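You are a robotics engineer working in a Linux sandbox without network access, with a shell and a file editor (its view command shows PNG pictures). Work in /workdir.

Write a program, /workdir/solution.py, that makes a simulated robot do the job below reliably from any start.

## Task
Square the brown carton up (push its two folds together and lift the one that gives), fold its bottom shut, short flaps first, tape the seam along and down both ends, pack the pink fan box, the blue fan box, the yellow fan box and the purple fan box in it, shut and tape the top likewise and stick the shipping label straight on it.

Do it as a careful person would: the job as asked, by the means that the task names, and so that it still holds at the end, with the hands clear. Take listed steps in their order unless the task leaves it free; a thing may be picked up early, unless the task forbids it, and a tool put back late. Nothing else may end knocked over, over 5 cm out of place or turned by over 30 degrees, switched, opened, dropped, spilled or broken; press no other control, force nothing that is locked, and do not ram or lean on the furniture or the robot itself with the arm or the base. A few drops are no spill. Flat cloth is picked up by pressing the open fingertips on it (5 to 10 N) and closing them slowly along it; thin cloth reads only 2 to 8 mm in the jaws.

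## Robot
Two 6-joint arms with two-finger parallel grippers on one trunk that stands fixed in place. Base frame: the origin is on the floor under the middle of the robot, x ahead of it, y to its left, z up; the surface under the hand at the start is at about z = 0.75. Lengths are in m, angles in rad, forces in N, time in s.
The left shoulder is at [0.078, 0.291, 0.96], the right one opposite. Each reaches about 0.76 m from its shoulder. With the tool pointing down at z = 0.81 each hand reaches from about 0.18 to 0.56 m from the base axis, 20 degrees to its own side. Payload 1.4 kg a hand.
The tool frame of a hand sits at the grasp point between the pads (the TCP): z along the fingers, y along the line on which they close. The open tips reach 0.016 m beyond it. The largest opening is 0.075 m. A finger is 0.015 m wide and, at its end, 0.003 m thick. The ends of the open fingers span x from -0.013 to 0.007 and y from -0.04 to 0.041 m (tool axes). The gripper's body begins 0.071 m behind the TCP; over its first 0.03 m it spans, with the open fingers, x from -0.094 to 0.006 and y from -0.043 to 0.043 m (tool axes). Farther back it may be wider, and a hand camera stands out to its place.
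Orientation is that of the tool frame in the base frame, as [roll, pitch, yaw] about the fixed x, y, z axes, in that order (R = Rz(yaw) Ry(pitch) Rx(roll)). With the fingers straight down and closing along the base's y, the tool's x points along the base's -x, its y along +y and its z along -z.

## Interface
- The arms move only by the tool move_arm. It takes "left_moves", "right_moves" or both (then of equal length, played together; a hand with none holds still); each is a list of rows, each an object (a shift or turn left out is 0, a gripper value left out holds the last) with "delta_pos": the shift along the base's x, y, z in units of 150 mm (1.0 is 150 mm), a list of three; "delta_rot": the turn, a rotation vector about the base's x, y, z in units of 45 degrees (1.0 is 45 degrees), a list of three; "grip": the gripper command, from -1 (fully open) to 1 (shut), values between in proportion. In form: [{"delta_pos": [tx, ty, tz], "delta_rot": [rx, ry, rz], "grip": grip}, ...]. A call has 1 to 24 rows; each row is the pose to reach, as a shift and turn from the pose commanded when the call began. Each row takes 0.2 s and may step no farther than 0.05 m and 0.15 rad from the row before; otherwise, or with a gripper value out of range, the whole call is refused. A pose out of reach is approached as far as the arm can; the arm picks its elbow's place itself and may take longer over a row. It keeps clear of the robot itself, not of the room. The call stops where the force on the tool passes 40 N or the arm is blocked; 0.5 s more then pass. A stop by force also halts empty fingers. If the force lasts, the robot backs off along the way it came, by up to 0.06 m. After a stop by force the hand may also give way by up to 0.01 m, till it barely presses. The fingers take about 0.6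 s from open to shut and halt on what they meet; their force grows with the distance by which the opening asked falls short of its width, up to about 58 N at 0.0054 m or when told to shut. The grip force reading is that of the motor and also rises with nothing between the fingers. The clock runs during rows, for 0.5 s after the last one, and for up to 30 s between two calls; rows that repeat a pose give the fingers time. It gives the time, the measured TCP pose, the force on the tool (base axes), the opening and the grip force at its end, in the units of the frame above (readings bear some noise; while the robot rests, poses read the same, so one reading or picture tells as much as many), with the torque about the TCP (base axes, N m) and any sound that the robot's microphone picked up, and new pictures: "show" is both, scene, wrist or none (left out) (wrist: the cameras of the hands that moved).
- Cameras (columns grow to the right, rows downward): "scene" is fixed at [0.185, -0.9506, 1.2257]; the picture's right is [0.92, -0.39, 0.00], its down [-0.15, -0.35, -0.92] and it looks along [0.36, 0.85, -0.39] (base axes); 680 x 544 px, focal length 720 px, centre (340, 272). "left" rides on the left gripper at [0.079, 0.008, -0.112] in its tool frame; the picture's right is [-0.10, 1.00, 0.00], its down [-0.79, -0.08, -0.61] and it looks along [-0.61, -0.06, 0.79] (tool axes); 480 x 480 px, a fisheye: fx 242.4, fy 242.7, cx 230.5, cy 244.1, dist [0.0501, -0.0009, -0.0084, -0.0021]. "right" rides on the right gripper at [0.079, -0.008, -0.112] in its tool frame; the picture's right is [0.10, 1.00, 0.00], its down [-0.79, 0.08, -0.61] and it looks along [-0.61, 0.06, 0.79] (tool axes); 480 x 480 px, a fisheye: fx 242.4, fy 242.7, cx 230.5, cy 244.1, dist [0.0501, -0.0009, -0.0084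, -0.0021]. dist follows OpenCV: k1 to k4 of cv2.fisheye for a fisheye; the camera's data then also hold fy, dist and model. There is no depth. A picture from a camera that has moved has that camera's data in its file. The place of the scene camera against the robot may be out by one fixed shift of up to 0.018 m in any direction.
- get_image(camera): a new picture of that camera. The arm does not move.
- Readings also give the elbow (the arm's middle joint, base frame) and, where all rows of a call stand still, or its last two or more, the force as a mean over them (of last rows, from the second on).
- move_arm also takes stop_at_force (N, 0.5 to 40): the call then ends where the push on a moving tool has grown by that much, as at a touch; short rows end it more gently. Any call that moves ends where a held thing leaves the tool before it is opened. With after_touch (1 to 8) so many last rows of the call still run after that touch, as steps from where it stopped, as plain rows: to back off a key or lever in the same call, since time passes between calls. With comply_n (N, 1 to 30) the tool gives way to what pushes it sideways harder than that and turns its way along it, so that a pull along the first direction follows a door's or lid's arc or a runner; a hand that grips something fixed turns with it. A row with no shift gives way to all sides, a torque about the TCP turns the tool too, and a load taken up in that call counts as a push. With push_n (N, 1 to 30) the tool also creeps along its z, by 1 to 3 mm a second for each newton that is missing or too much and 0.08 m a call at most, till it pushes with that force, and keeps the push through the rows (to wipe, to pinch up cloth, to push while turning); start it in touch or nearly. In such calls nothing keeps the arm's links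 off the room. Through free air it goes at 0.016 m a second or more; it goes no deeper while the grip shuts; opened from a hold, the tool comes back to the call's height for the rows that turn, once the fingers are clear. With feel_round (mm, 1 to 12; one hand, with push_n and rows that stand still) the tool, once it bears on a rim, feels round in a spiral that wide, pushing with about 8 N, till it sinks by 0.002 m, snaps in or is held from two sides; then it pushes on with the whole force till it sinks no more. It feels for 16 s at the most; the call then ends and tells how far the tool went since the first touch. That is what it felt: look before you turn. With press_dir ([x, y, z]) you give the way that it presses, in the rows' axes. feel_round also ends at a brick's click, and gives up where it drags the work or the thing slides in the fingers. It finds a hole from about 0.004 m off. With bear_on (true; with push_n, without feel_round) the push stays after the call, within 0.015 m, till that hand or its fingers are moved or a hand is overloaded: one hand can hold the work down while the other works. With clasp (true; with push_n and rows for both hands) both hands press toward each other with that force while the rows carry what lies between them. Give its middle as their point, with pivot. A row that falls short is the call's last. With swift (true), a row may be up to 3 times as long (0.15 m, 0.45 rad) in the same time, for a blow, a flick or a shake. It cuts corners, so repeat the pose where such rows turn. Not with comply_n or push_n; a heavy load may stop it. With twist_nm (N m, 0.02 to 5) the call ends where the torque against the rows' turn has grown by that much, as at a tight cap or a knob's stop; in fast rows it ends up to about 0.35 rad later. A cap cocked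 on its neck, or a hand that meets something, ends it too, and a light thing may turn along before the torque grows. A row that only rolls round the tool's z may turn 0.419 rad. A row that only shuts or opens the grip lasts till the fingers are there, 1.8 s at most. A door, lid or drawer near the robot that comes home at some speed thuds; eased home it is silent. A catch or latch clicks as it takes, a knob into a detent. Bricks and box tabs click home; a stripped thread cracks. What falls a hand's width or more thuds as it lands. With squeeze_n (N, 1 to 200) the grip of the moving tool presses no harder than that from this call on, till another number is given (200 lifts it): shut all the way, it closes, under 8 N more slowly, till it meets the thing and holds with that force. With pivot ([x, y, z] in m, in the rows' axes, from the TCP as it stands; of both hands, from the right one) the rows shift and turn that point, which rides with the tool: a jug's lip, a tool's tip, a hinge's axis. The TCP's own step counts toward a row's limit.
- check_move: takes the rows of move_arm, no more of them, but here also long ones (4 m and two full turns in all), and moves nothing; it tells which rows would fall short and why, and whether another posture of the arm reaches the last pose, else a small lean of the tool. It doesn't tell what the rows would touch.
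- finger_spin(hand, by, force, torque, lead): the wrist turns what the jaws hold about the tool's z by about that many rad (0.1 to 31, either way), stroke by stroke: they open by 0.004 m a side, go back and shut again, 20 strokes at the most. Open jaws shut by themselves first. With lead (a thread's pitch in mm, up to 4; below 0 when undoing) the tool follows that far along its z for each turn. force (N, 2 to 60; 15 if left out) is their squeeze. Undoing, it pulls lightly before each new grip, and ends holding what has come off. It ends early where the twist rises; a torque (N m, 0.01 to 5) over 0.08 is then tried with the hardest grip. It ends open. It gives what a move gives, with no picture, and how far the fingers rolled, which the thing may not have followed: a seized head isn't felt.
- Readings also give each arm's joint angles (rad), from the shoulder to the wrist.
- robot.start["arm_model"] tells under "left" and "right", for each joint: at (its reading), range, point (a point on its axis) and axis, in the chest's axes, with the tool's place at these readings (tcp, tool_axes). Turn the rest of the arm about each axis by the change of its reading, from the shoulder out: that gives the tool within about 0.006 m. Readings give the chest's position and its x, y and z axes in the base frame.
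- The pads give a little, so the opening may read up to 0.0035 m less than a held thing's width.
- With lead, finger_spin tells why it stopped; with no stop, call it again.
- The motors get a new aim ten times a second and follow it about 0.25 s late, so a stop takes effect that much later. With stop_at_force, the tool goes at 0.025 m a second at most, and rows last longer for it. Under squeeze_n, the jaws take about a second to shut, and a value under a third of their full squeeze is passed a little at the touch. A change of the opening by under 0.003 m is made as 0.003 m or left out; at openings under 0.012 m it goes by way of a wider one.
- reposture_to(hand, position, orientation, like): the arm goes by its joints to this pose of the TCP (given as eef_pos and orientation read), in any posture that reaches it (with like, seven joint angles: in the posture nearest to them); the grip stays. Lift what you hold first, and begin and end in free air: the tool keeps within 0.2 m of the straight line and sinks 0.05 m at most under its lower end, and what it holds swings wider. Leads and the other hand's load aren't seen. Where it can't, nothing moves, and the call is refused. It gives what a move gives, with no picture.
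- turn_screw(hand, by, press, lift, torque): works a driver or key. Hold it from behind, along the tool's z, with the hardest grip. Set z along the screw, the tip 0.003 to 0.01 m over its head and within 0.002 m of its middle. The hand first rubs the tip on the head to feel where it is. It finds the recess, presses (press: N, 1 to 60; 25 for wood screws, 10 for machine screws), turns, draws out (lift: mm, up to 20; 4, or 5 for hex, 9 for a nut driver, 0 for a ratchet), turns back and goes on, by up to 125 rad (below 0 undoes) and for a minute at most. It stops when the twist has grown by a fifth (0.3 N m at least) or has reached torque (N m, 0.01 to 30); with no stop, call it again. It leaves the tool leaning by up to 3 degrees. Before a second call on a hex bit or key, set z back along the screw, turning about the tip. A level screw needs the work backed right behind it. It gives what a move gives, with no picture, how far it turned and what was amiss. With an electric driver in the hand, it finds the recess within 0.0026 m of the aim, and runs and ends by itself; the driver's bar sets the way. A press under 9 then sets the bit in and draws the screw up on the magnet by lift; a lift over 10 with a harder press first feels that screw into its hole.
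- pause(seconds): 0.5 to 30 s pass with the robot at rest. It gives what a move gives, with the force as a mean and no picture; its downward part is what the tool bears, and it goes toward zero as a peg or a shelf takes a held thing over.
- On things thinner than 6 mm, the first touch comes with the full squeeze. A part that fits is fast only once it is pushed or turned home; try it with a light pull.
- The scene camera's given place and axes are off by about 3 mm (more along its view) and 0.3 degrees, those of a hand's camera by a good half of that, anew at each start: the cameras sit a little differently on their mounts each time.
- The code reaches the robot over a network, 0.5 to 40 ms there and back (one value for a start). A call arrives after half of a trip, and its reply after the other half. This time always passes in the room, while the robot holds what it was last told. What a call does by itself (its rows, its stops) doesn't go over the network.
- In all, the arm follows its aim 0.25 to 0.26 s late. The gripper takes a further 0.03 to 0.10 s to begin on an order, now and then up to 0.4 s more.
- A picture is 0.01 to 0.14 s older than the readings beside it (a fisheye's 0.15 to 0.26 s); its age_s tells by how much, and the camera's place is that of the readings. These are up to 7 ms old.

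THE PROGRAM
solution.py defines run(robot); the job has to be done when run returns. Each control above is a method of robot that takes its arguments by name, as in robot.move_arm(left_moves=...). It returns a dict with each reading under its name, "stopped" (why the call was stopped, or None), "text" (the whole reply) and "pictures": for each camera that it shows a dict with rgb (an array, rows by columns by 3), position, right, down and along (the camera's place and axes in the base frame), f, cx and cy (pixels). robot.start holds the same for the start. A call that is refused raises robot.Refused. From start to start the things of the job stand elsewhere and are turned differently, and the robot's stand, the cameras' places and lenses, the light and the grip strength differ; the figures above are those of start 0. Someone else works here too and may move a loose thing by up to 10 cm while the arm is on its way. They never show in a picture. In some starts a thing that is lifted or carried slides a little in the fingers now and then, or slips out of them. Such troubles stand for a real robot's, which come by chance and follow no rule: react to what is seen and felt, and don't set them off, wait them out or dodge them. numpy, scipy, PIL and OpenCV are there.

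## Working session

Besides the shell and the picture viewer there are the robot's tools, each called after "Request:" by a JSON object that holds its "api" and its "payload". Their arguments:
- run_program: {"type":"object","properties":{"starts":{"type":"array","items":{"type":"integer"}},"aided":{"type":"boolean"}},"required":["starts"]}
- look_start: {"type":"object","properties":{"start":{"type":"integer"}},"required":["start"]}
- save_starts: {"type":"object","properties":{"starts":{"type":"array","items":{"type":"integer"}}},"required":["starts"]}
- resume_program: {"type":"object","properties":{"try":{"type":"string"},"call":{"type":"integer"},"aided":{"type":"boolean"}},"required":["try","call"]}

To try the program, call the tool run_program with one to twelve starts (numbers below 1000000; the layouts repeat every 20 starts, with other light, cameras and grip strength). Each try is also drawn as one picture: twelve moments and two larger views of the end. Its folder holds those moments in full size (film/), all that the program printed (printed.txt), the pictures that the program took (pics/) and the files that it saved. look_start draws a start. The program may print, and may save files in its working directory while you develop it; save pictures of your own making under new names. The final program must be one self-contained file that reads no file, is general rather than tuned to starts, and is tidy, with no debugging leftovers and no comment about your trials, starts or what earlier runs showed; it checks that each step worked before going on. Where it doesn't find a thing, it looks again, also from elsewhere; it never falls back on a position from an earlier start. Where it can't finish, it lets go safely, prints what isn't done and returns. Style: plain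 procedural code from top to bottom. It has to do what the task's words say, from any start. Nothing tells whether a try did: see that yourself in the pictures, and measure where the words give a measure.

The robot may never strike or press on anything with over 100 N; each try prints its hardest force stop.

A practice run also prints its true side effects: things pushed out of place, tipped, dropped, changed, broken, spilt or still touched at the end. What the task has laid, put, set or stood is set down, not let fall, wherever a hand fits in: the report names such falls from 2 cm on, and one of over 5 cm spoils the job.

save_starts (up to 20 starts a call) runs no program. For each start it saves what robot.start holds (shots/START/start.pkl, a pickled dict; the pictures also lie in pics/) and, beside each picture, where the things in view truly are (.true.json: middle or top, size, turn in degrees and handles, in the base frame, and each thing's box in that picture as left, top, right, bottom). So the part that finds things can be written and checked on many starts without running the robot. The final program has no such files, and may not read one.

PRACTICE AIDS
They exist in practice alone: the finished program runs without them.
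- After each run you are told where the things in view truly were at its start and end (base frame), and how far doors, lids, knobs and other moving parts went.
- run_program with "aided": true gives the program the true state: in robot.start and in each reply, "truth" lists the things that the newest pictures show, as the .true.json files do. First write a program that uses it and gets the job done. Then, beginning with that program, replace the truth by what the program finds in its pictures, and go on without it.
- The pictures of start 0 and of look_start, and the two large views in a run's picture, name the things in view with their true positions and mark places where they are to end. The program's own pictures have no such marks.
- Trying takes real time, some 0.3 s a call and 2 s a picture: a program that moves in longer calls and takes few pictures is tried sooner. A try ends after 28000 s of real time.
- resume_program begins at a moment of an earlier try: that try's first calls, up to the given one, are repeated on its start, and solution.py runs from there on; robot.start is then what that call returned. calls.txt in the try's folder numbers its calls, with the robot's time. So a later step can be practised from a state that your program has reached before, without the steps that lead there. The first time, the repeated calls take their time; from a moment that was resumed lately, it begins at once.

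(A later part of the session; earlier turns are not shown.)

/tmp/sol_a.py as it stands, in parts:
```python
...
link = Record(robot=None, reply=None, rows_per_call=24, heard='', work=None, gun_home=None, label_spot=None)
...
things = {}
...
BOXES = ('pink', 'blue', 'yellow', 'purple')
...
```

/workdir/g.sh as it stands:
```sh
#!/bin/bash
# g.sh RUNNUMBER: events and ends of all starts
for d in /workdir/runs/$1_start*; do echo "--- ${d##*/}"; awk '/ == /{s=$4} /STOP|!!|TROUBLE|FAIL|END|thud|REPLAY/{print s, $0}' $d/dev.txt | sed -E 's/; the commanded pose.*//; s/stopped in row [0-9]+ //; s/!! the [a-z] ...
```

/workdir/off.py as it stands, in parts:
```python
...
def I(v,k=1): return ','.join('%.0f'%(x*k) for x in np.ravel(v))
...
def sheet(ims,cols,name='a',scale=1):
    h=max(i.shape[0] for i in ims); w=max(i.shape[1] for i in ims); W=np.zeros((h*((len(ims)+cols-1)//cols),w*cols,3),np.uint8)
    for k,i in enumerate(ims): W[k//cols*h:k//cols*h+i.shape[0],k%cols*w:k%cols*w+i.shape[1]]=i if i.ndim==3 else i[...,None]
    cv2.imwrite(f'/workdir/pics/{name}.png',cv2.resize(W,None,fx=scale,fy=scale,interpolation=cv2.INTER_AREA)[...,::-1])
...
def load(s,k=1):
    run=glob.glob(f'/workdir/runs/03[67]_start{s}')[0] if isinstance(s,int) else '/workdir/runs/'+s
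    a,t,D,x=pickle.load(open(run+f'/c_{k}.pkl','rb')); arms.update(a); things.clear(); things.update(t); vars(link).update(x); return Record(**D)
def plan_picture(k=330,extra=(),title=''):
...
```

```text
truly, at the start (base frame, m): brown carton middle [0.337, -0.079, 0.752], turned -85.0 degrees; pink fan box middle [0.331, 0.144, 0.77], turned -5.0 degrees; brown carton inside top [0.292, -0.082, 0.838], turned -85.0 degrees; blue fan box middle [0.328, 0.228, 0.77], turned -10.0 degrees; yellow fan box middle [0.494, 0.122, 0.77], turned -5.0 degrees; purple fan box middle [0.477, 0.219, 0.77], turned -3.0 degrees; shipping label middle [0.64, -0.327, 0.825], turned -85.0 degrees; brown carton left bottom flap middle [0.244, -0.051, 0.759], turned to 0.0 degrees (shut 90.0, open 0.0); brown carton front bottom flap middle [0.243, -0.087, 0.752], turned to 0.0 degrees (shut 90.0, open 0.0); brown carton left wall middle [0.334, -0.044, 0.759], turned to 2.0 degrees (shut 90.0, open 0.0); brown carton back bottom flap middle [0.257, -0.256, 0.762], turned to 0.0 degrees (shut 90.0, open 0.0); brown carton back wall middle [0.351, -0.248, 0.762], turned to 178.0 degrees (shut 90.0, open 0.0); brown carton left top flap middle [0.423, -0.036, 0.759], turned to 0.0 degrees (shut 90.0, open 0.0); brown carton front top flap middle [0.43, -0.071, 0.752], turned to 0.0 degrees (shut 90.0, open 0.0); brown carton back top flap middle [0.444, -0.24, 0.762], turned to 0.0 degrees (shut 90.0, open 0.0)
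truly, at the end (base frame, m): brown carton middle [0.364, -0.23, 0.802], turned 129.0 degrees; shipping label middle [0.397, -0.2, 0.855], turned -142.0 degrees; red tape gun middle [0.426, -0.464, 0.779], turned 19.0 degrees; brown carton front top flap middle [0.398, -0.203, 0.853], turned to 90.1 degrees (shut 90.0, open 0.0); brown carton left top flap middle [0.478, -0.236, 0.849], turned to 89.8 degrees (shut 90.0, open 0.0); brown carton left wall middle [0.506, -0.268, 0.802], turned to 87.7 degrees (shut 90.0, open 0.0); small pink plug middle [0.275, -0.714, 0.754], turned 0.0 degrees; small black plug middle [0.319, -0.714, 0.754], turned 0.0 degrees; brown carton front bottom flap middle [0.398, -0.203, 0.752], turned to 90.0 degrees (shut 90.0, open 0.0); small white plug middle [0.363, -0.714, 0.754], turned 0.0 degrees; small purple plug middle [0.407, -0.714, 0.754], turned 0.0 degrees; brown carton back top flap middle [0.462, -0.144, 0.853], turned to 90.0 degrees (shut 90.0, open 0.0); brown carton right top flap middle [0.382, -0.111, 0.849], turned to 90.3 degrees (shut 90.0, open 0.0); brown carton right wall middle [0.353, -0.078, 0.802], turned to 87.7 degrees (shut 90.0, open 0.0); brown carton back bottom flap middle [0.462, -0.144, 0.752], turned to 90.0 degrees (shut 90.0, open 0.0); white test fan middle [0.548, -0.71, 0.804], turned -180.0 degrees
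truly, parts that move: brown carton left bottom flap turns from 90 (shut) to 0 (open) degrees: 0 at the start, 0 to 148.6 on the way, 89.7 at the end; brown carton front bottom flap turns from 90 (shut) to 0 (open) degrees: 0 at the start, -2.9 to 90.3 on the way, 90 at the end; brown carton left wall turns from 90 (shut) to 0 (open) degrees: 2 at the start, 2 to 135 on the way, 87.7 at the end; brown carton back bottom flap turns from 90 (shut) to 0 (open) degrees: 0 at the start, -2.7 to 90.5 on the way, 90 at the end; brown carton back wall turns from 90 (shut) to 0 (open) degrees: 178 at the start, 45 to 178 on the way, 92.3 at the end; brown carton left top flap turns from 90 (shut) to 0 (open) degrees: 0 at the start, 0 to 97.4 on the way, 89.8 at the end; brown carton front top flap turns from 90 (shut) to 0 (open) degrees: 0 at the start, -107.4 to 90.3 on the way, 90.1 at the end; brown carton back top flap turns from 90 (shut) to 0 (open) degrees: 0 at the start, -0.6 to 90.3 on the way, 90 at the end

start 227: the program ran to its end; ended at 1518 s after 751 calls; force stops 0; side effects: none; picture: runs/075_start227/film.png
truly, at the start (base frame, m): brown carton middle [0.376, -0.057, 0.752], turned -81.0 degrees; pink fan box middle [0.394, 0.149, 0.77], turned 171.0 degrees; brown carton inside top [0.331, -0.064, 0.838], turned -81.0 degrees; blue fan box middle [0.352, 0.269, 0.77], turned 172.0 degrees; yellow fan box middle [0.578, 0.167, 0.77], turned -1.0 degrees; purple fan box middle [0.614, -0.008, 0.77], turned -91.0 degrees; shipping label middle [0.702, -0.299, 0.825], turned -86.0 degrees; brown carton left wall middle [0.37, -0.023, 0.759], turned to 2.0 degrees (shut 90.0, open 0.0); brown carton left bottom flap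 middle [0.281, -0.036, 0.759], turned to 0.0 degrees (shut 90.0, open 0.0); brown carton front bottom flap middle [0.283, -0.072, 0.752], turned to 0.0 degrees (shut 90.0, open 0.0); brown carton left top flap middle [0.459, -0.009, 0.759], turned to 0.0 degrees (shut 90.0, open 0.0); brown carton back bottom flap middle [0.309, -0.239, 0.762], turned to 0.0 degrees (shut 90.0, open 0.0); brown carton front top flap middle [0.468, -0.043, 0.752], turned to 0.0 degrees (shut 90.0, open 0.0); brown carton back wall middle [0.401, -0.225, 0.762], turned to 178.0 degrees (shut 90.0, open 0.0); brown carton right bottom flap middle [0.318, -0.274, 0.755], turned to -0.0 degrees (shut 90.0, open 0.0); brown carton right wall middle [0.407, -0.26, 0.755], turned to 2.0 degrees (shut 90.0, open 0.0)
truly, at the end (base frame, m): brown carton middle [0.334, -0.222, 0.802], turned 131.0 degrees; brown carton inside top [0.399, -0.165, 0.758], turned 131.0 degrees; shipping label middle [0.425, -0.138, 0.855], turned -139.0 degrees; brown carton front top flap middle [0.367, -0.194, 0.853], turned to 90.1 degrees (shut 90.0, open 0.0); brown carton left top flap middle [0.448, -0.222, 0.849], turned to 89.9 degrees (shut 90.0, open 0.0); brown carton left wall middle [0.478, -0.254, 0.802], turned to 87.7 degrees (shut 90.0, open 0.0); brown carton front bottom flap middle [0.367, -0.194, 0.752], turned to 90.0 degrees (shut 90.0, open 0.0); small pink plug middle [0.325, -0.714, 0.754], turned 0.0 degrees; small black plug middle [0.369, -0.714, 0.754], turned 0.0 degrees; brown carton back top flap middle [0.428, -0.131, 0.853], turned to 90.2 degrees (shut 90.0, open 0.0); red tape gun middle [0.559, -0.481, 0.779], turned -11.0 degrees; brown carton right top flap middle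 [0.347, -0.102, 0.849], turned to 90.5 degrees (shut 90.0, open 0.0); small white plug middle [0.413, -0.714, 0.754], turned 0.0 degrees; small purple plug middle [0.457, -0.714, 0.754], turned 0.0 degrees; brown carton right wall middle [0.317, -0.071, 0.802], turned to 87.7 degrees (shut 90.0, open 0.0); brown carton back wall middle [0.46, -0.103, 0.802], turned to 92.3 degrees (shut 90.0, open 0.0)
truly, parts that move: brown carton left wall turns from 90 (shut) to 0 (open) degrees: 2 at the start, 2 to 135 on the way, 87.7 at the end; brown carton left bottom flap turns from 90 (shut) to 0 (open) degrees: 0 at the start, 0 to 148.2 on the way, 89.7 at the end; brown carton front bottom flap turns from 90 (shut) to 0 (open) degrees: 0 at the start, -2.3 to 90.3 on the way, 90 at the end; brown carton left top flap turns from 90 (shut) to 0 (open) degrees: 0 at the start, 0 to 97.5 on the way, 89.9 at the end; brown carton back bottom flap turns from 90 (shut) to 0 (open) degrees: 0 at the start, -2.2 to 90.4 on the way, 90 at the end; brown carton front top flap turns from 90 (shut) to 0 (open) degrees: 0 at the start, -105.9 to 90.3 on the way, 90.1 at the end; brown carton back wall turns from 90 (shut) to 0 (open) degrees: 178 at the start, 45 to 178 on the way, 92.3 at the end; brown carton right bottom flap turns from 90 (shut) to 0 (open) degrees: -0 at the start, -0 to 162.4 on the way, 89.7 at the end

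start 228: the program ran to its end; ended at 1046 s after 552 calls; force stops 0; side effects: none; picture: runs/075_start228/film.png
truly, at the start (base frame, m): brown carton middle [0.349, -0.012, 0.752], turned -78.0 degrees; pink fan box middle [0.429, 0.198, 0.77], turned -18.0 degrees; brown carton inside top [0.305, -0.021, 0.838], turned -78.0 degrees; blue fan box middle [0.363, 0.296, 0.77], turned -176.0 degrees; yellow fan box middle [0.627, 0.143, 0.77], turned -168.0 degrees; purple fan box middle [0.585, 0.262, 0.77], turned 5.0 degrees; shipping label middle [0.737, -0.292, 0.825], turned -122.0 degrees; brown carton front bottom flap middle [0.257, -0.032, 0.752], turned to 0.0 degrees (shut 90.0, open 0.0); brown carton back bottom flap middle [0.293, -0.198, 0.762], turned to 0.0 degrees (shut 90.0, open 0.0); brown carton back wall middle [0.385, -0.178, 0.762], turned to 178.0 degrees (shut 90.0, open 0.0); brown carton left bottom flap middle [0.254, 0.003, 0.759], turned to 0.0 degrees (shut 90.0, open 0.0); brown carton left wall middle [0.342, 0.022, 0.759], turned to 2.0 degrees (shut 90.0, open 0.0); brown carton right bottom flap middle [0.305, -0.231, 0.755], turned to -0.0 degrees (shut 90.0, open 0.0); brown carton right wall middle [0.393, -0.212, 0.755], turned to 2.0 degrees (shut 90.0, open 0.0); brown carton front top flap middle [0.441, 0.008, 0.752], turned to 0.0 degrees (shut 90.0, open 0.0); brown carton back top flap middle [0.477, -0.158, 0.762], turned to 0.0 degrees (shut 90.0, open 0.0)
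truly, at the end (base frame, m): brown carton middle [0.284, -0.132, 0.886], turned -58.0 degrees; pink fan box middle [0.43, 0.213, 0.77], turned -6.0 degrees; brown carton inside top [0.358, -0.086, 0.931], turned -58.0 degrees; blue fan box middle [0.363, 0.296, 0.77], turned -176.0 degrees; yellow fan box middle [0.627, 0.143, 0.77], turned -168.0 degrees; purple fan box middle [0.585, 0.262, 0.77], turned 5.0 degrees; shipping label middle [0.737, -0.292, 0.825], turned -122.0 degrees; red tape gun middle [0.275, -0.503, 0.779], turned 36.0 degrees; brown carton left wall middle [0.293, 0.018, 0.886], turned to 90.3 degrees (shut 90.0, open 0.0); brown carton right wall middle [0.422, -0.188, 0.886], turned to 90.3 degrees (shut 90.0, open 0.0); brown carton left bottom flap middle [0.316, -0.019, 0.933], turned to 89.9 degrees (shut 90.0, open 0.0); brown carton left top flap middle [0.293, 0.017, 0.797], turned to 0.7 degrees (shut 90.0, open 0.0); brown carton right bottom flap middle [0.399, -0.153, 0.926], turned to 99.3 degrees (shut 90.0, open 0.0); brown carton front bottom flap middle [0.314, -0.114, 0.963], turned to 53.8 degrees (shut 90.0, open 0.0); small pink plug middle [0.325, -0.664, 0.754], turned 0.0 degrees; brown carton back bottom flap middle [0.427, -0.041, 0.98], turned to 5.2 degrees (shut 90.0, open 0.0)
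truly, parts that move: brown carton front bottom flap turns from 90 (shut) to 0 (open) degrees: 0 at the start, -2.7 to 91.1 on the way, 53.8 at the end; brown carton back bottom flap turns from 90 (shut) to 0 (open) degrees: 0 at the start, -27.7 to 90.5 on the way, 5.2 at the end; brown carton back wall turns from 90 (shut) to 0 (open) degrees: 178 at the start, 45 to 178 on the way, 89.7 at the end; brown carton left bottom flap turns from 90 (shut) to 0 (open) degrees: 0 at the start, 0 to 148.5 on the way, 89.9 at the end; brown carton left wall turns from 90 (shut) to 0 (open) degrees: 2 at the start, 2 to 135 on the way, 90.3 at the end; brown carton right bottom flap turns from 90 (shut) to 0 (open) degrees: -0 at the start, -0 to 164.7 on the way, 99.3 at the end; brown carton right wall turns from 90 (shut) to 0 (open) degrees: 2 at the start, 2 to 135 on the way, 90.3 at the end; brown carton front top flap turns from 90 (shut) to 0 (open) degrees: 0 at the start, -11 to 6.7 on the way, 0.4 at the end
Trouble: failed to make the tape stick
Trouble: failed to make the tape stick
Trouble: failed to make the tape stick

start 229: the program ran to its end; ended at 1626 s after 810 calls; force stops 0; side effects: none; picture: runs/075_start229/film.png
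truly, at the start (base frame, m): brown carton middle [0.34, -0.085, 0.752], turned -68.0 degrees; pink fan box middle [0.429, 0.137, 0.77], turned 171.0 degrees; brown carton inside top [0.299, -0.101, 0.838], turned -68.0 degrees; blue fan box middle [0.276, 0.166, 0.77], turned -23.0 degrees; yellow fan box middle [0.56, 0.081, 0.77], turned -71.0 degrees; purple fan box middle [0.553, 0.249, 0.77], turned -45.0 degrees; shipping label middle [0.68, -0.321, 0.825], turned -119.0 degrees; brown carton front bottom flap middle [0.253, -0.12, 0.752], turned to 0.0 degrees (shut 90.0, open 0.0); brown carton left bottom flap middle [0.244, -0.086, 0.759], turned to 0.0 degrees (shut 90.0, open 0.0); brown carton left wall middle [0.327, -0.052, 0.759], turned to 2.0 degrees (shut 90.0, open 0.0); brown carton back bottom flap middle [0.317, -0.277, 0.762], turned to 0.0 degrees (shut 90.0, open 0.0); brown carton back wall middle [0.404, -0.242, 0.762], turned to 178.0 degrees (shut 90.0, open 0.0); brown carton left top flap middle [0.411, -0.019, 0.759], turned to 0.0 degrees (shut 90.0, open 0.0); brown carton front top flap middle [0.427, -0.05, 0.752], turned to 0.0 degrees (shut 90.0, open 0.0); brown carton right bottom flap middle [0.333, -0.309, 0.755], turned to -0.0 degrees (shut 90.0, open 0.0); brown carton right wall middle [0.417, -0.275, 0.755], turned to 2.0 degrees (shut 90.0, open 0.0)
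truly, at the end (base frame, m): brown carton middle [0.342, -0.226, 0.802], turned 129.0 degrees; brown carton inside top [0.409, -0.17, 0.758], turned 129.0 degrees; shipping label middle [0.438, -0.145, 0.855], turned -141.0 degrees; red tape gun middle [0.387, -0.463, 0.779], turned 1.0 degrees; brown carton front top flap middle [0.375, -0.198, 0.853], turned to 90.1 degrees (shut 90.0, open 0.0); brown carton left top flap middle [0.456, -0.23, 0.849], turned to 89.9 degrees (shut 90.0, open 0.0); brown carton left wall middle [0.484, -0.262, 0.802], turned to 87.7 degrees (shut 90.0, open 0.0); small pink plug middle [0.275, -0.714, 0.754], turned 0.0 degrees; small black plug middle [0.319, -0.714, 0.754], turned 0.0 degrees; brown carton front bottom flap middle [0.375, -0.198, 0.752], turned to 90.0 degrees (shut 90.0, open 0.0); small white plug middle [0.363, -0.714, 0.754], turned 0.0 degrees; brown carton back top flap middle [0.438, -0.138, 0.853], turned to 90.2 degrees (shut 90.0, open 0.0); small purple plug middle [0.407, -0.714, 0.754], turned 0.0 degrees; brown carton right top flap middle [0.358, -0.106, 0.849], turned to 90.6 degrees (shut 90.0, open 0.0); brown carton right wall middle [0.33, -0.074, 0.802], turned to 87.7 degrees (shut 90.0, open 0.0); brown carton back wall middle [0.472, -0.11, 0.802], turned to 92.3 degrees (shut 90.0, open 0.0)
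truly, parts that move: brown carton front bottom flap turns from 90 (shut) to 0 (open) degrees: 0 at the start, -0.9 to 90.4 on the way, 90 at the end; brown carton left bottom flap turns from 90 (shut) to 0 (open) degrees: 0 at the start, 0 to 148 on the way, 89.8 at the end; brown carton left wall turns from 90 (shut) to 0 (open) degrees: 2 at the start, 2 to 135 on the way, 87.7 at the end; brown carton back bottom flap turns from 90 (shut) to 0 (open) degrees: 0 at the start, -1.5 to 90.5 on the way, 90 at the end; brown carton back wall turns from 90 (shut) to 0 (open) degrees: 178 at the start, 45 to 178 on the way, 92.3 at the end; brown carton left top flap turns from 90 (shut) to 0 (open) degrees: 0 at the start, 0 to 97.5 on the way, 89.9 at the end; brown carton front top flap turns from 90 (shut) to 0 (open) degrees: 0 at the start, -110 to 90.3 on the way, 90.1 at the end; brown carton right bottom flap turns from 90 (shut) to 0 (open) degrees: -0 at the start, -0 to 166 on the way, 89.7 at the end

start 230: the program ran to its end; ended at 1591 s after 808 calls; force stops 0; side effects: none; picture: runs/075_start230/film.png
truly, at the start (base frame, m): brown carton middle [0.421, -0.031, 0.752], turned -96.0 degrees; pink fan box middle [0.337, 0.195, 0.77], turned 4.0 degrees; brown carton inside top [0.376, -0.026, 0.838], turned -96.0 degrees; blue fan box middle [0.51, 0.237, 0.77], turned 23.0 degrees; yellow fan box middle [0.634, 0.054, 0.77], turned -28.0 degrees; purple fan box middle [0.65, 0.192, 0.77], turned 79.0 degrees; shipping label middle [0.716, -0.307, 0.825], turned -120.0 degrees; brown carton back bottom flap middle [0.311, -0.191, 0.762], turned to 0.0 degrees (shut 90.0, open 0.0); brown carton right bottom flap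 middle [0.311, -0.226, 0.755], turned to -0.0 degrees (shut 90.0, open 0.0); brown carton back wall middle [0.404, -0.2, 0.762], turned to 178.0 degrees (shut 90.0, open 0.0); brown carton front bottom flap middle [0.327, -0.022, 0.752], turned to 0.0 degrees (shut 90.0, open 0.0); brown carton left bottom flap middle [0.335, 0.013, 0.759], turned to 0.0 degrees (shut 90.0, open 0.0); brown carton right wall middle [0.4, -0.235, 0.755], turned to 2.0 degrees (shut 90.0, open 0.0); brown carton left wall middle [0.424, 0.004, 0.759], turned to 2.0 degrees (shut 90.0, open 0.0); brown carton back top flap middle [0.497, -0.209, 0.762], turned to 0.0 degrees (shut 90.0, open 0.0); brown carton right top flap middle [0.49, -0.244, 0.755], turned to -0.0 degrees (shut 90.0, open 0.0)
truly, at the end (base frame, m): brown carton middle [0.319, -0.232, 0.802], turned 125.0 degrees; shipping label middle [0.415, -0.165, 0.858], turned -142.0 degrees; brown carton front top flap middle [0.354, -0.208, 0.855], turned to 87.0 degrees (shut 90.0, open 0.0); brown carton left top flap middle [0.432, -0.246, 0.849], turned to 89.7 degrees (shut 90.0, open 0.0); red tape gun middle [0.472, -0.439, 0.779], turned -2.0 degrees; brown carton left wall middle [0.458, -0.28, 0.802], turned to 87.7 degrees (shut 90.0, open 0.0); small pink plug middle [0.325, -0.664, 0.754], turned 0.0 degrees; small black plug middle [0.369, -0.664, 0.754], turned 0.0 degrees; brown carton front bottom flap middle [0.354, -0.208, 0.752], turned to 90.0 degrees (shut 90.0, open 0.0); small white plug middle [0.413, -0.664, 0.754], turned 0.0 degrees; brown carton back top flap middle [0.422, -0.152, 0.855], turned to 87.9 degrees (shut 90.0, open 0.0); brown carton right top flap middle [0.344, -0.115, 0.849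], turned to 90.2 degrees (shut 90.0, open 0.0); small purple plug middle [0.457, -0.664, 0.754], turned 0.0 degrees; brown carton right wall middle [0.319, -0.08, 0.802], turned to 87.7 degrees (shut 90.0, open 0.0); brown carton back wall middle [0.457, -0.128, 0.802], turned to 92.3 degrees (shut 90.0, open 0.0)
truly, parts that move: brown carton back bottom flap turns from 90 (shut) to 0 (open) degrees: 0 at the start, -0.8 to 90.4 on the way, 90 at the end; brown carton right bottom flap turns from 90 (shut) to 0 (open) degrees: -0 at the start, -0 to 165.5 on the way, 89.7 at the end; brown carton back wall turns from 90 (shut) to 0 (open) degrees: 178 at the start, 45 to 178 on the way, 92.3 at the end; brown carton front bottom flap turns from 90 (shut) to 0 (open) degrees: 0 at the start, -0.4 to 90.3 on the way, 90 at the end; brown carton left bottom flap turns from 90 (shut) to 0 (open) degrees: 0 at the start, 0 to 148.4 on the way, 89.7 at the end; brown carton right wall turns from 90 (shut) to 0 (open) degrees: 2 at the start, 2 to 135 on the way, 87.7 at the end; brown carton left wall turns from 90 (shut) to 0 (open) degrees: 2 at the start, 2 to 135 on the way, 87.7 at the end; brown carton back top flap turns from 90 (shut) to 0 (open) degrees: 0 at the start, -1 to 90.3 on the way, 87.9 at the end
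A move was refused: row 3 steps farther than a row can; nothing moved

start 231: the program ran to its end; ended at 1977 s after 1028 calls; force stops 0; side effects: none; picture: runs/075_start231/film.png
truly, at the start (base frame, m): brown carton middle [0.409, 0.025, 0.752], turned -57.0 degrees; pink fan box middle [0.342, 0.241, 0.77], turned 30.0 degrees; brown carton inside top [0.371, 0.001, 0.838], turned -57.0 degrees; blue fan box middle [0.366, 0.363, 0.77], turned -3.0 degrees; yellow fan box middle [0.632, 0.202, 0.77], turned -143.0 degrees; purple fan box middle [0.509, 0.319, 0.77], turned 3.0 degrees; shipping label middle [0.743, -0.209, 0.825], turned -74.0 degrees; brown carton front bottom flap middle [0.33, -0.026, 0.752], turned to 0.0 degrees (shut 90.0, open 0.0); brown carton left bottom flap middle [0.314, 0.006, 0.759], turned to 0.0 degrees (shut 90.0, open 0.0); brown carton back bottom flap middle [0.422, -0.168, 0.762], turned to 0.0 degrees (shut 90.0, open 0.0); brown carton left wall middle [0.39, 0.055, 0.759], turned to 2.0 degrees (shut 90.0, open 0.0); brown carton right bottom flap middle [0.444, -0.196, 0.755], turned to -0.0 degrees (shut 90.0, open 0.0); brown carton back wall middle [0.501, -0.118, 0.762], turned to 178.0 degrees (shut 90.0, open 0.0); brown carton right wall middle [0.52, -0.147, 0.755], turned to 2.0 degrees (shut 90.0, open 0.0); brown carton left top flap middle [0.466, 0.103, 0.759], turned to 0.0 degrees (shut 90.0, open 0.0); brown carton front top flap middle [0.488, 0.076, 0.752], turned to 0.0 degrees (shut 90.0, open 0.0)
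truly, at the end (base frame, m): brown carton middle [0.348, -0.223, 0.802], turned 129.0 degrees; brown carton inside top [0.416, -0.168, 0.758], turned 129.0 degrees; shipping label middle [0.378, -0.17, 0.855], turned -137.0 degrees; small pink plug middle [0.325, -0.614, 0.754], turned 0.0 degrees; small black plug middle [0.369, -0.614, 0.754], turned 0.0 degrees; red tape gun middle [0.471, -0.391, 0.779], turned 25.0 degrees; brown carton front top flap middle [0.382, -0.195, 0.853], turned to 90.2 degrees (shut 90.0, open 0.0); small white plug middle [0.413, -0.614, 0.754], turned 0.0 degrees; brown carton left top flap middle [0.462, -0.228, 0.849], turned to 90.0 degrees (shut 90.0, open 0.0); small purple plug middle [0.457, -0.614, 0.754], turned 0.0 degrees; brown carton left wall middle [0.49, -0.26, 0.802], turned to 87.7 degrees (shut 90.0, open 0.0); brown carton front bottom flap middle [0.382, -0.195, 0.752], turned to 90.0 degrees (shut 90.0, open 0.0); brown carton back top flap middle [0.446, -0.136, 0.853], turned to 89.7 degrees (shut 90.0, open 0.0); brown carton right top flap middle [0.366, -0.103, 0.849], turned to 90.0 degrees (shut 90.0, open 0.0); white test fan middle [0.598, -0.61, 0.804], turned -180.0 degrees; brown carton right wall middle [0.338, -0.071, 0.802], turned to 87.7 degrees (shut 90.0, open 0.0)
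truly, parts that move: brown carton front bottom flap turns from 90 (shut) to 0 (open) degrees: 0 at the start, -2.9 to 90.4 on the way, 90 at the end; brown carton left bottom flap turns from 90 (shut) to 0 (open) degrees: 0 at the start, 0 to 148.5 on the way, 89.7 at the end; brown carton back bottom flap turns from 90 (shut) to 0 (open) degrees: 0 at the start, -2.6 to 90.5 on the way, 90 at the end; brown carton left wall turns from 90 (shut) to 0 (open) degrees: 2 at the start, 2 to 133.9 on the way, 87.7 at the end; brown carton right bottom flap turns from 90 (shut) to 0 (open) degrees: -0 at the start, -0.1 to 165.5 on the way, 89.7 at the end; brown carton back wall turns from 90 (shut) to 0 (open) degrees: 178 at the start, 46.1 to 178 on the way, 92.3 at the end; brown carton right wall turns from 90 (shut) to 0 (open) degrees: 2 at the start, 2 to 133.9 on the way, 87.7 at the end; brown carton left top flap turns from 90 (shut) to 0 (open) degrees: 0 at the start, 0 to 97.4 on the way, 90 at the end
```

```bash
cd /workdir; ./g.sh 075 | cut -c1-220; cat f.sh
```

```text
--- 075_start220
pack_boxes #375 TROUBLE there is no room to reach the pink box pack_boxes:2098 pack:2079 shift_box:2005
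pack_boxes #400 TROUBLE there is no room to reach the pink box pack_boxes:2098 pack:2079 shift_box:2005
pack_boxes #423 TROUBLE there is no room to reach the pink box pack_boxes:2098 pack:2079 shift_box:2005
pack_boxes #448 FAIL
pack_boxes #448 END t=934
--- 075_start221
lay_label #899 !! SLOW 478
lay_label #900 !! SLOW 228
lay_label #900 FAIL RuntimeError slow lay_label:2233 move:398 send:347 f:2338
--- 075_start222
smooth_label #820 END t=1682
--- 075_start223
smooth_label #817 END t=1607
--- 075_start224
smooth_label #847 END t=1678
--- 075_start225
seal #200 STOP (right hand): the held thing left the tool
seal #206 TROUBLE there is no room to move the gun seal:1893 take_gun:1773 ready_gun:1752 parking_spot:1739
seal #263 TROUBLE there is no room to move the gun seal:1893 take_gun:1773 ready_gun:1752 parking_spot:1739
seal #321 TROUBLE there is no room to move the gun seal:1893 take_gun:1773 ready_gun:1752 parking_spot:1739
seal #344 FAIL
seal #344 END t=679
--- 075_start226
flip #360 STOP (left hand): the arm was blocked (hand on something outside)
seal #648 STOP (right hand): the held thing left the tool
lay_label #748 STOP (right hand): the held thing left the tool
smooth_label #829 END t=1633
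--- 075_start227
smooth_label #751 END t=1518
--- 075_start228
fold_long_flaps #213 STOP (left hand): the arm was blocked (hand on something outside)
seal #273 TROUBLE failed to make the tape stick seal:1894 tape_seam:1843 roll_on_end:1799
seal #402 TROUBLE failed to make the tape stick seal:1894 tape_seam:1843 roll_on_end:1799
seal #518 TROUBLE failed to make the tape stick seal:1894 tape_seam:1843 roll_on_end:1799
seal #552 FAIL
seal #552 END t=1046
--- 075_start229
pack_boxes #452 STOP (right hand): the held thing left the tool
smooth_label #810 END t=1626
--- 075_start230
ready_table #91 STOP (right hand): the held thing left the tool
fold_long_flaps #166 !! REFUSED row 3 steps farther than a row can; nothing moved
pack_boxes #428 STOP (right hand): the held thing left the tool
seal #638 STOP (right hand): the held thing left the tool
seal #640 STOP (left hand): the arm was blocked (hand on something outside)
smooth_label #807 END t=1591
--- 075_start231
seal #900 STOP (right hand): the arm was blocked
smooth_label #1028 END t=1977
#!/bin/bash
# f.sh RUN PATTERN [ENDPATTERN]: condensed log
cat /workdir/runs/$1/dev.txt | grep -v "heard rip" | sed -E 's/ (bb|fb|lb)(9[01]|89)//g; s/ rb9.//; s/up18?[078]0? //; s/ lw8[78]//; s/ up[01] / /; s/ +/ /g' | if [ -z "$F" ]; then sed -E 's/ F [-0-9]+,[-0-9,]+ [-0-9]+,[-0-9,]+//'; else cat; fi | sed -n "/$2/,/${3:-ZZZZ}/p" | cut -c1-${W:-150}
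```

```bash
cd /workdir; cat parts/p9_pack.py
```

```text
# ---------------------------------------------------------------- the fan boxes

BOX_BALLS = np.array([(x, y, 0, .02) for x in (-.045, -.015, .015, .045) for y in (-.008, .008)])
BERTHS = ((-.052, -.056, 0), (.015, -.042, 0), (.042, .012, 0), (-.043, -.044, BOX[2]))
WORK_PLACES = ((.4, -.16, 38), (.42, -.16, 40), (.385, -.16, 35), (.37, -.16, 32), (.39, -.11, 39), (.39, -.08, 44), (.4, -.045, 50))


def box_load(lean, turn):
    return load_of((Rz(turn) @ [-.014, 0, .006], Rz(turn) @ Ry(-lean) @ DOWN), BOX_BALLS, .5, NONE, BOX[1])


BOX_GRIPS = [(hand, box_load(lean, turn)) for hand, lean, turn in product(HANDS, (0, 15, 30, 45), (0, 180))]


def box_spots(blocks, rate=lambda box: .012):
    """The free spots for a box, each with the room that a function gives it."""
    spots = []
    for x, y, angle in product(np.arange(.22, .6, .025), np.arange(-.1, .45, .025), range(0, 180, 30)):
        spot = box_at(x, y, angle)
        room = room_for(spot, blocks + [shifted(FIXED[0], -.05 * UP)]) - .01
        if room > 0:
            room = min(room, rate(spot))
            spots += [Record(**vars(box_at(x, y, angle + turn)), room=room, bonus=(y - x) / 50) for turn in (0, 180)]
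    return spots


def box_grasps(box, blocks):
    return ranked(grasp_option(hand, load, [box], blocks, AROUND_BOX) for hand, load in BOX_GRIPS)


def moving_options(name, spots, later=()):
    """Ways to take a box to one of these spots, best to one where some later blocks leave room to grip it again."""
    blocks, options = obstacles(name), []
    for spot, grasp in product(ranked(spots), box_grasps(things[name], blocks)):
        choice = grasp_option(grasp.hand, grasp.grip, [things[name], spot], blocks, AROUND_BOX)
        if choice.room > 0:
            choice.name, choice.room = name, min(choice.room, spot.room) - .004
            choice.bonus = spot.bonus - .02 * (gap_to_blocks(choice.balls[2:], later).min() < .015)
        options += ranked([choice])
        if len(options) > 200:
            break
    return options


def dragging_options(name):
    """Fingertips on a box's top that draw it toward the free room on the left."""
    box, blocks = things[name], obstacles(name)
    for swerve, length in product((0, -25, 25, -50, 50), (.08, .04)):
        pull = length * Rz(heading(vec(.28, .23, 0) - box.at) + swerve)[:, 0]
        tip = box.at + BOX[2] / 2 * UP - box.R[:, 1] * (box.R[:, 1] @ unit(pull)) * .008
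        free = min(room_for(box_at(*box.place + pull * share), blocks) for share in (.5, 1))
        for hand, turn, lean, twist in product(HANDS, (0, -45, 45), (30, 38), (0, -60, 60, -105, 105)) if free > 0 else ():
            R = Rz(heading(box.at - SHOULDER[hand]) + turn) @ Ry(-lean) @ Rz(twist) @ DOWN
            choice = option(hand, [(p, R) for p in (tip + .03 * UP, tip, tip + pull, tip + pull + .03 * UP)], blocks,
                            name=name, bonus=length * cos(swerve) / 4, way=unit(pull))
            choice.room = min(choice.room, free)
            yield choice


def drag(choice):
    name, hand, (above, start, end, off) = choice.name, choice.hand, choice.poses
    before = things[name]
    rest(OTHER[hand])
    travel(hand, above, opening=.002)
    settle(hand)
    if np.linalg.norm(find_again(name, hand).at - before.at) < .01:
        force = 2.5 * choice.way - 5 * UP
        for goal in (start, (*start, -5 * UP), (*start, force), (*end, force)):
            move(.006, **{hand: goal})
        say('drag', name, I(choice.room, 1000), I(end[0] - start[0], 1000), I(pose(hand)[0] - end[0], 1000))  # dev
        things[name] = box_at(*before.place + (pose(hand)[0] - start[0]) * [1, 1, 0])
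        move(.015, **{hand: [pose(hand), off]})
        find_again(name, hand)


def move_box(choice):
    rest(OTHER[choice.hand])
    relocate(choice.name, choice)


def shift_box(name, spots):
    """Takes a box to one of these spots. If it cannot be gripped, it is drawn nearer or a neighbour makes way."""
    options = moving_options(name, spots)
    drags = [] if options else ranked(dragging_options(name))
    if drags:
        drag(drags[0])
    else:
        zone = [block(things[name].at, things[name].R, BOX + .16)]
        for other in () if options else BOXES[BOXES.index(name) + 1:]:
            if gap_of(things[other].blocks, zone) < 0:
                options += moving_options(other, box_spots(obstacles(other) + zone))
        move_box(best_of(options, 'reach the %s box' % name))


def splay_near_flap():
    """Bends the near flap out of the way of the hand's camera, while the left hand holds the carton by the far flap."""
    carton, blocks = things['carton'], obstacles('carton')
    centre, axes, _ = carton.plates[4 + 2 * FAR]
    pinches = []
    for along, pitch in product((.02, .04, .06), (-25, -35, -45)):
        at = centre + axes[:, 1] * along, axes @ Rx(pitch) @ Rz(-90) @ DOWN
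        pinches.append(option('left', [shifted(at, .06 * UP)] + [at] * 8, blocks, .04, bonus=-along / 10,
                              hold=(along, pitch),  # dev
                              ))
    pulls = [folding_option('right', NEAR, -108, along, (lean, 0), (pitch, pitch), twist, blocks)
             for along, lean, pitch, twist in product((-.02, 0, .02), (8, 0), (0, -15, -30), (180, 150, 120))]
    plan = best_of(pairings(pinches, pulls), 'open the carton wide')
    reach_flaps(plan.left, plan.right)
    set_jaws(squeeze=30, left=0)
    move(.01, left=(*plan.left.poses[1], -6 * UP))
    fold(right=plan.right.poses[2:])
    leave_flaps(plan.right)
    set_flaps({NEAR: -57})
    move(.01, left=plan.left.poses[1])
    set_jaws(left=.04)
    move(.02, left=plan.left.poses[0])
    see_carton(flaps=(FAR, NEAR))


def packing_grips(name, box):
    return [grasp_option('right', box_load(5, turn), [box], obstacles(name), AROUND_BOX) for turn in (0, 180)]


def box_inside(y, z):
    """A box at y along the carton and z over its floor."""
    carton = things['carton']
    return box_at(*(carton.at + carton.R @ [-.005, y, 0])[:2], carton.angle, TABLE + .008 + BOX[2] / 2 + z)


def inside(y, z):
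    box = box_inside(y, z)
    return holding(box_load(5, 0), box.at, box.R)


def in_carton(box):
    return (abs((box.at - things['carton'].at) @ things['carton'].R) < HALF).all()


def stow(name, first, last, floor):
    """Lowers a box into the carton at one place along it, and takes it on to another, pushing its neighbours along.

    It first passes well above the edges of the bottom flaps, then backs off so that a finger fits in between.
    """
    move(.015, right=inside(first, floor + .016))
    settle('right')
    if not still_holds('right'):
        return False
    back = last + (first - last) / 4
    move(.006, right=[inside(y, floor + z) for y, z in ((last, .016), (back, .016), (back, .008), (last, .008), (last, -.003))])
    lag('in')  # dev
    release('right', box_inside(last, floor), BOX[1] + .007)
    move(.015, right=[inside(last, floor + .03), inside(first, .135)])
    return in_carton(find_again(name, 'right'))


def pack(name, berth):
    """Packs a box with the right hand, after it has been moved to where that hand can take it."""
    def rate(box):
        return max(choice.room for choice in packing_grips(name, box))

    for tries in attempts('pack the %s box' % name, 12):
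        handy = rate(things[name]) > .003
        if in_carton(things[name]) and (tries > 6 or not handy):
            break
        if not handy:
            shift_box(name, box_spots(obstacles(name), rate))
            continue
        rest('left')
        if fetch(name, ranked(packing_grips(name, things[name]))[0], inside(berth[0], .135)) and stow(name, *berth):
            break
    del things[name]


def close_up_row():
    """Pushes the boxes on the floor together, which leaves room to crease the left flap."""
    travel('right', inside(.05, .135), opening=.002)
    move(.015, right=inside(.07, .03))
    move(.008, right=[inside(.07, 0), inside(.038, 0), inside(.06, .01)])
    move(.015, right=inside(.04, .135))


def pack_boxes():
    for name, berth in zip(BOXES, BERTHS):
        if name in things:
            pack(name, berth)
            if name == BOXES[-2]:
                close_up_row()


def carton_at_work(place):
    return on_table(carton_at(NONE, np.eye(3), lower=[90] * 4), *place[:2], Rz(place[2]))


def clear_boxes():
    """Moves the boxes that lie in the reserved room or would be shut in behind the carton, as far as that can be done now."""
    def shut_in(name):
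        return name not in moved and not box_grasps(things[name], obstacles('carton', *BOXES[:BOXES.index(name) + 1]) + walls)

    walls, moved = carton_at_work(link.work).blocks, []
    for _ in range(10):
        gaps = {name: gap_of(things[name].blocks, reserved()) for name in BOXES}
        options = ranked(choice for name, gap in gaps.items() if gap < -.003 or gap < .04 and shut_in(name)
                         for choice in moving_options(name, box_spots(obstacles(name) + reserved()), walls))
        drags = ranked(choice for name, gap in gaps.items() if gap < -.025 and not options
                       for choice in dragging_options(name) if choice.way[1] > .5)
        if options:
            move_box(options[0])
            moved.append(options[0].name)
        elif drags:
            drag(drags[0])
        else:
            break
    rest(*HANDS)


def make_room():
    """Chooses where to work on the carton, and moves the boxes and the gun out of the way."""
    def room(place):
        fixed = things['label'].blocks + things['leaflet'].blocks
        carton = carton_at_work(place)
        gun = block(carton.at - .14 * carton.R[:, 1], carton.R, [.04, .05, .2])
        return min(gap_of(carton.blocks + [gun], fixed), place[0] - things['table'].near - .09, .03)

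    link.work = vec(*max(WORK_PLACES, key=room))
    say('work', I(link.work * [100, 100, 1]), I([gap_of(things[n].blocks, reserved()) for n in BOXES + ('gun',)], 1000))  # dev
    clear_boxes()
    for _ in attempts('move the gun aside'):
        gun = things['gun']
        if max(choice.room for choice in squaring_options(things['carton'], 'right', gun.blocks)) > .008:
            return
        move_gun(parking_spot(gun, gun.place + list(product((-.03, 0, .03), (-.03, -.05, -.07), (-20, -10, 0))), []))


def ready_table():
    ready_gun()
    clear_boxes()
```

```bash
cd /workdir; W=170 ./f.sh 075_start220 "== 1 " "== 4 " | grep -v "^#[0-9]* seen"; W=170 ./f.sh 075_start220 "== 9 " | head -30; python3 - <<'E'
from off import *
ims=[]
for k in (1,4,10):
    load('075_start220',k); print(k,link.work,things['table'].near,things['table'].left,[I(things[n].place*[1000,1000,1]) for n in BOXES]); ims.append(plan_picture(title=k))
sheet(ims,3)
E
```

```text
#49 == 1 make_room t=133
#49 work 40,-16,38 -24,66,53,117,39
#53 again pink 1 0.78 2,-1,-0
#58 pick pink 1,-1,15 -0,-1,16 7
#65 again pink 1 0.66 -49,34,-0
#67 again pink 2 0.72 -49,35,0
#69 == 2 square_up t=160
#74 hover -2,-2,0 0.90
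#76 touch 4,4 0.015 0.015 7 C 320,-157,757 y1/1 up90
#78 miss 26 416 C 320,-150,757 y1/1 up90
#80 miss 2 415 C 322,-153,757 y2/1 up90
#81 2 5 415 1,-0,1 -0,0,0 C 322,-153,757 y2/1 up90
#82 3 10 415 1,1,1 -1,1,-1 C 321,-152,758 y1/1 up90
#83 32 12 401 0,2,-0 7,-2,3 C 324,-139,798 y3/1 up90 lw32
#84 45 6 391 0,1,0 12,-15,2 C 326,-131,810 y4/1 up90 lw41
#85 60 2 372 -0,2,-0 17,-23,8 C 328,-116,823 y4/1 up90 lw55
#86 75 1 337 -0,2,0 14,-10,17 C 328,-92,836 y5/0 up90 lw74
#87 92 0 288 -2,1,0 11,6,18 C 325,-61,839 y5/1 up90 lw96
#91 over C 320,-8,814 y5/-1 up90 lw135
#92 back C 326,-85,838 y5/0 up90 lw86
#101 == 3 ready_table t=223
#104 again gun 1 0.88 -1,2,-1
#108 pick gun -0,0,0 0,-0,0 46
#113 down gun 220,-660,30 1,-5,4 -0,-1,-2
#117 again gun 1 0.88 1,-3,-1
#119 == 4 stand_up t=261
#349 == 9 splay_near_flap t=737
#349 fold left (0.02, -45) 89
#349 fold right (-0.02, (0, 0), (0, 0), 120) 21
#357 0 100 d-2,-3,-1 d5,-0,-2 C 408,-154,802 y-140/0
#358 0 90 d-0,-1,-3 d-3,-1,-6 C 408,-154,802 y-140/0 ft-24
#359 0 101 d-1,-0,-4 d7,-1,-2 C 408,-154,802 y-140/0 ft-33
#360 0 103 d-2,-1,-3 d6,-1,-3 C 408,-154,802 y-140/0 ft-53
#361 0 100 d-1,-0,-3 d7,0,-3 C 408,-154,802 y-140/0 ft-71
#362 0 96 d-5,-1,-3 d7,1,-2 C 408,-154,802 y-140/0 ft-88
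#363 0 92 d-2,-1,-3 d8,1,1 C 408,-154,802 y-140/0 old ft-107
#364 out d-2,-3,-1 d0,3,-3 C 408,-154,802 y-140/0 ft-54
#375 seen 401,-160,803 y40 s92 0,0,-55,0 0.95 C 408,-154,802 y-140/0 ft-54
#375 == 10 pack_boxes t=785
#375 TROUBLE there is no room to reach the pink box pack_boxes:2098 pack:2079 shift_box:2005
#391 seen 402,-163,803 y40 s92 0,-0,-54,3 0.97 C 408,-154,802 y-140/0 old ft-54
#392 again pink 1 0.81 0,6,-4
#393 again blue 1 0.76 30,-19,63
#395 again blue 2 0.46 0,-0,-0
#396 again yellow 1 0.70 0,3,0
#397 again purple 1 0.68 1,1,-1
#398 again gun 1 0.00 155,129,-212
#400 again gun 2 0.74 -0,1,0
#400 TROUBLE there is no room to reach the pink box pack_boxes:2098 pack:2079 shift_box:2005
#416 seen 400,-162,803 y40 s92 1,4,-54,1 0.97 C 408,-154,802 y-140/0 old ft-54
#417 again pink 1 0.80 -1,-4,4
#418 again blue 1 0.66 -0,2,-0
#419 again yellow 1 0.75 -3,-2,23
#420 again purple 1 0.79 2,-3,0
#421 again gun 1 0.00 150,128,-212
#423 again gun 2 0.74 0,-1,0
1 None 0.17500000000000002 0.25500000000000067 ['313,102,-3', '283,202,-6', '570,11,71', '524,152,-20']
4 [ 0.4  -0.16 38.  ] 0.17500000000000002 0.25500000000000067 ['266,135,-3', '283,202,-6', '570,11,71', '524,152,-20']
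10 [ 0.4  -0.16 38.  ] 0.17500000000000002 0.25500000000000067 ['266,135,-3', '283,202,-6', '570,11,71', '524,152,-20']
```

```bash
cd /workdir; F=1 W=190 ./f.sh 075_start228 "== 6 " "TROUBLE"
```

```text
#188 == 6 fold_long_flaps t=407
#188 fold left (0.02, (25, 8), (-45, -36), -90) 47
#188 fold right (0.03, (42, 42), (-15, -15), 150) 24
#196 0 100 d3,-1,-4 d-2,2,0 C 384,-158,886 y39/0 lb97 rb101 F 2,-2,1 -1,0,0
#197 0 87 d-3,4,-7 d1,-1,-0 C 380,-160,886 y41/0 bb15 fb11 rb101 F 3,7,1 -6,-5,-1
#198 0 91 d4,3,-4 d1,-1,0 C 380,-161,886 y41/0 bb25 fb10 rb101 F 2,6,4 -4,-3,1
#200 1 126 d6,0,0 d-0,-2,1 C 380,-162,886 y41/0 bb39 fb9 rb101 F 5,1,5 -2,-5,2
#201 0 115 d3,1,-7 d-0,-1,0 C 380,-162,886 y41/0 bb63 fb9 rb101 F 3,2,6 -4,-2,-1
#202 0 107 d7,1,-5 d-1,-2,1 C 381,-160,886 y40/0 bb77 fb7 rb101 F 1,3,4 -1,-3,0
#203 0 115 d9,-2,3 d-2,-1,1 C 382,-160,886 y41/0 fb5 rb101 F 2,-1,8 -1,-1,0
#205 0 100 d9,-2,4 d-2,2,-0 C 381,-160,886 y40/0 rb101 F 0,1,17 -1,-0,-1
#206 0 100 d8,1,1 d-1,2,-4 C 380,-160,886 y41/0 fb18 rb101 F 5,5,15 -7,-4,-2
#207 0 106 d8,-1,4 d-4,1,-4 C 380,-160,886 y41/0 fb30 rb101 F 4,4,17 -4,-4,2
#208 0 111 d8,1,0 d-5,3,-3 C 380,-160,886 y41/0 fb43 rb101 F 2,4,15 -4,-2,4
#209 0 115 d8,-1,3 d-7,4,-2 C 380,-160,886 y41/0 fb58 rb101 F 2,2,16 -4,-2,6
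#210 0 113 d9,-1,3 d-7,4,-3 C 380,-160,886 y41/0 fb76 rb101 F 3,1,15 -3,-0,6
#211 0 115 d10,-2,4 d-7,2,1 C 382,-160,886 y41/0 rb101 F 1,1,17 -1,-1,9
#212 spread d14,-4,-1 d-6,2,1 C 383,-159,886 y41/0 lb92 rb101 F -0,1,7 0,-1,9
#213 STOP stopped in row 6 (left hand): the arm was blocked (hand on something outside); the commanded pose is now the measured one
#214 straddle d0,0,0 d0,0,0 C 386,-159,886 y40/0 bb80 fb86 lb92 rb101 F -0,1,2 -0,-1,2
#215 alone d0,0,0 d-1,1,-1 C 386,-159,886 y40/0 bb79 fb83 lb92 rb101 F -1,2,4 -2,1,-0
#215 == 7 seal t=443
#215 fold left (0.035, (25, 8), (-30, -36), -90) 66
#215 fold right (0.01, (42, 42), (-30, -30), 150) 43
#223 0 100 d42,0,3 d0,-16,19 C 422,-96,885 y38/0 bb53 bt10 fb50 ft-11 rb100 F 4,7,5 -4,-12,11
#224 0 100 d43,1,3 d0,-17,19 C 422,-96,885 y38/0 bb53 bt10 fb50 ft-11 rb100 F 3,8,4 -3,-11,10
#225 0 100 d43,-0,5 d0,-16,19 C 421,-96,885 y38/0 bb53 bt10 fb50 ft-11 rb100 F 4,6,5 -4,-11,10
#226 0 100 d43,-0,6 d0,-17,19 C 421,-96,885 y38/0 bb53 bt10 fb50 ft-11 rb100 F 5,7,6 -3,-12,11
#227 0 100 d44,1,5 d0,-16,19 C 421,-96,885 y38/0 bb53 bt10 fb50 ft-11 rb100 F 2,10,4 -4,-12,10
#228 0 100 d44,0,7 d0,-16,19 C 421,-96,885 y38/0 bb53 bt10 fb50 ft-11 rb100 F 3,7,6 -4,-11,11
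#229 0 100 d45,0,8 d-0,-16,18 C 421,-96,885 y38/0 bb53 bt10 fb50 ft-11 rb100 F 3,7,6 -4,-12,10
#231 0 100 d26,-1,12 d-7,2,1 C 407,-107,886 y38/0 bb55 fb51 rb100 F 1,3,21 -3,-2,2
#232 0 100 d28,-0,12 d-7,2,2 C 407,-107,886 y38/0 bb55 fb51 rb100 F 2,5,22 -3,-4,0
#233 0 100 d27,0,12 d-7,2,3 C 407,-107,886 y38/0 bb55 fb51 rb100 F 0,4,22 -3,-3,1
#234 0 100 d28,-0,12 d-7,2,4 C 407,-107,886 y38/0 bb55 fb51 rb100 F 2,4,22 -2,-3,2
#235 0 100 d28,-0,12 d-8,2,5 C 407,-107,886 y38/0 bb55 fb51 rb100 F 2,5,22 -4,-4,3
#236 0 100 d27,-1,13 d-8,2,6 C 407,-107,886 y38/0 bb55 fb51 rb100 F 1,4,22 -3,-3,3
#237 0 100 d27,-1,12 d-8,2,7 C 407,-107,886 y38/0 bb55 fb51 rb100 F 2,3,22 -2,-3,3
#238 spread d51,-6,26 d-9,0,12 C 412,-103,886 y38/0 bb38 fb21 rb100 F 3,9,18 -6,-7,7
#239 straddle d73,-2,24 d-20,1,10 C 398,-110,886 y38/0 bb18 fb38 ft7 lw89 rb100 F 11,11,20 -7,-14,12
#240 alone d35,23,-43 d1,1,-0 C 337,-133,886 y48/0 bb-20 bt-7 fb87 ft7 rb100 F 3,1,13 -1,0,-0
#248 seen 354,-123,887 y49 s87 90,90,90,90 0.98 C 337,-133,886 y48/0 bb-21 bt-7 fb87 ft7 rb100 F 3,1,12 -0,-0,0
#252 again gun 1 0.86 3,0,-0
#255 pick gun -1,-1,-1 -0,0,1 31
#263 lean 20 19,-1,1 0.99 h-3,-2,11
#264 -145,-52,87,0,0 h-3,-5,10 d37,18,-42 d-0,2,1 C 336,-133,886 y48/0 bb-21 bt-7 fb87 ft7 rb100 F 4,-0,13 0,-0,-3
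#265 -136,-52,87,0,0 h-2,-5,9 d37,18,-43 d-1,0,2 C 336,-133,886 y48/0 bb-21 bt-7 fb87 ft7 rb100 F 3,1,12 2,-1,-4
#266 -136,-52,87,6,0 h-1,-5,9 d37,18,-42 d-0,2,4 C 336,-133,886 y48/0 bb-21 bt-7 fb87 ft7 rb100 F 3,1,14 3,-4,-3
#267 -136,-12,87,6,-0 h-3,-5,10 d36,19,-43 d-1,3,1 C 335,-132,886 y47/0 bb-21 bt-7 fb87 ft7 rb100 F 3,0,14 2,-4,-6
#268 -136,-52,87,0,0 h-3,-6,9 d36,20,-43 d-1,1,2 C 335,-132,886 y47/0 bb-21 bt-7 fb87 ft7 rb100 F 2,0,12 0,0,-3
#269 -136,-52,87,6,0 h-2,-6,10 d36,20,-43 d-0,3,2 C 334,-132,886 y47/0 bb-21 bt-7 fb87 ft7 rb100 F 2,0,13 4,-4,-4
#270 -136,-12,87,6,-0 h-1,-6,10 d34,28,-43 d-2,6,-1 C 329,-130,886 y47/0 bb-21 bt-7 fb87 ft7 rb100 F 1,1,15 4,-4,-4
#271 -136,-52,87,0,0 h-3,-5,10 d34,26,-43 d1,5,3 C 328,-130,886 y47/0 bb-21 bt-7 fb87 ft7 rb100 F 4,0,13 -2,2,-4
#272 -136,-52,87,8,0 h-1,-6,10 d34,28,-44 d0,5,3 C 328,-130,886 y47/0 bb-21 bt-7 fb87 ft7 rb100 F 1,1,13 5,-5,-3
#273 -136,-12,87,8,-0 h-1,-6,10 d34,28,-44 d-2,6,-2 C 328,-130,886 y47/0 bb-21 bt-7 fb87 ft7 rb100 F 2,2,14 4,-4,-5
#273 TROUBLE failed to make the tape stick seal:1894 tape_seam:1843 roll_on_end:1799
```

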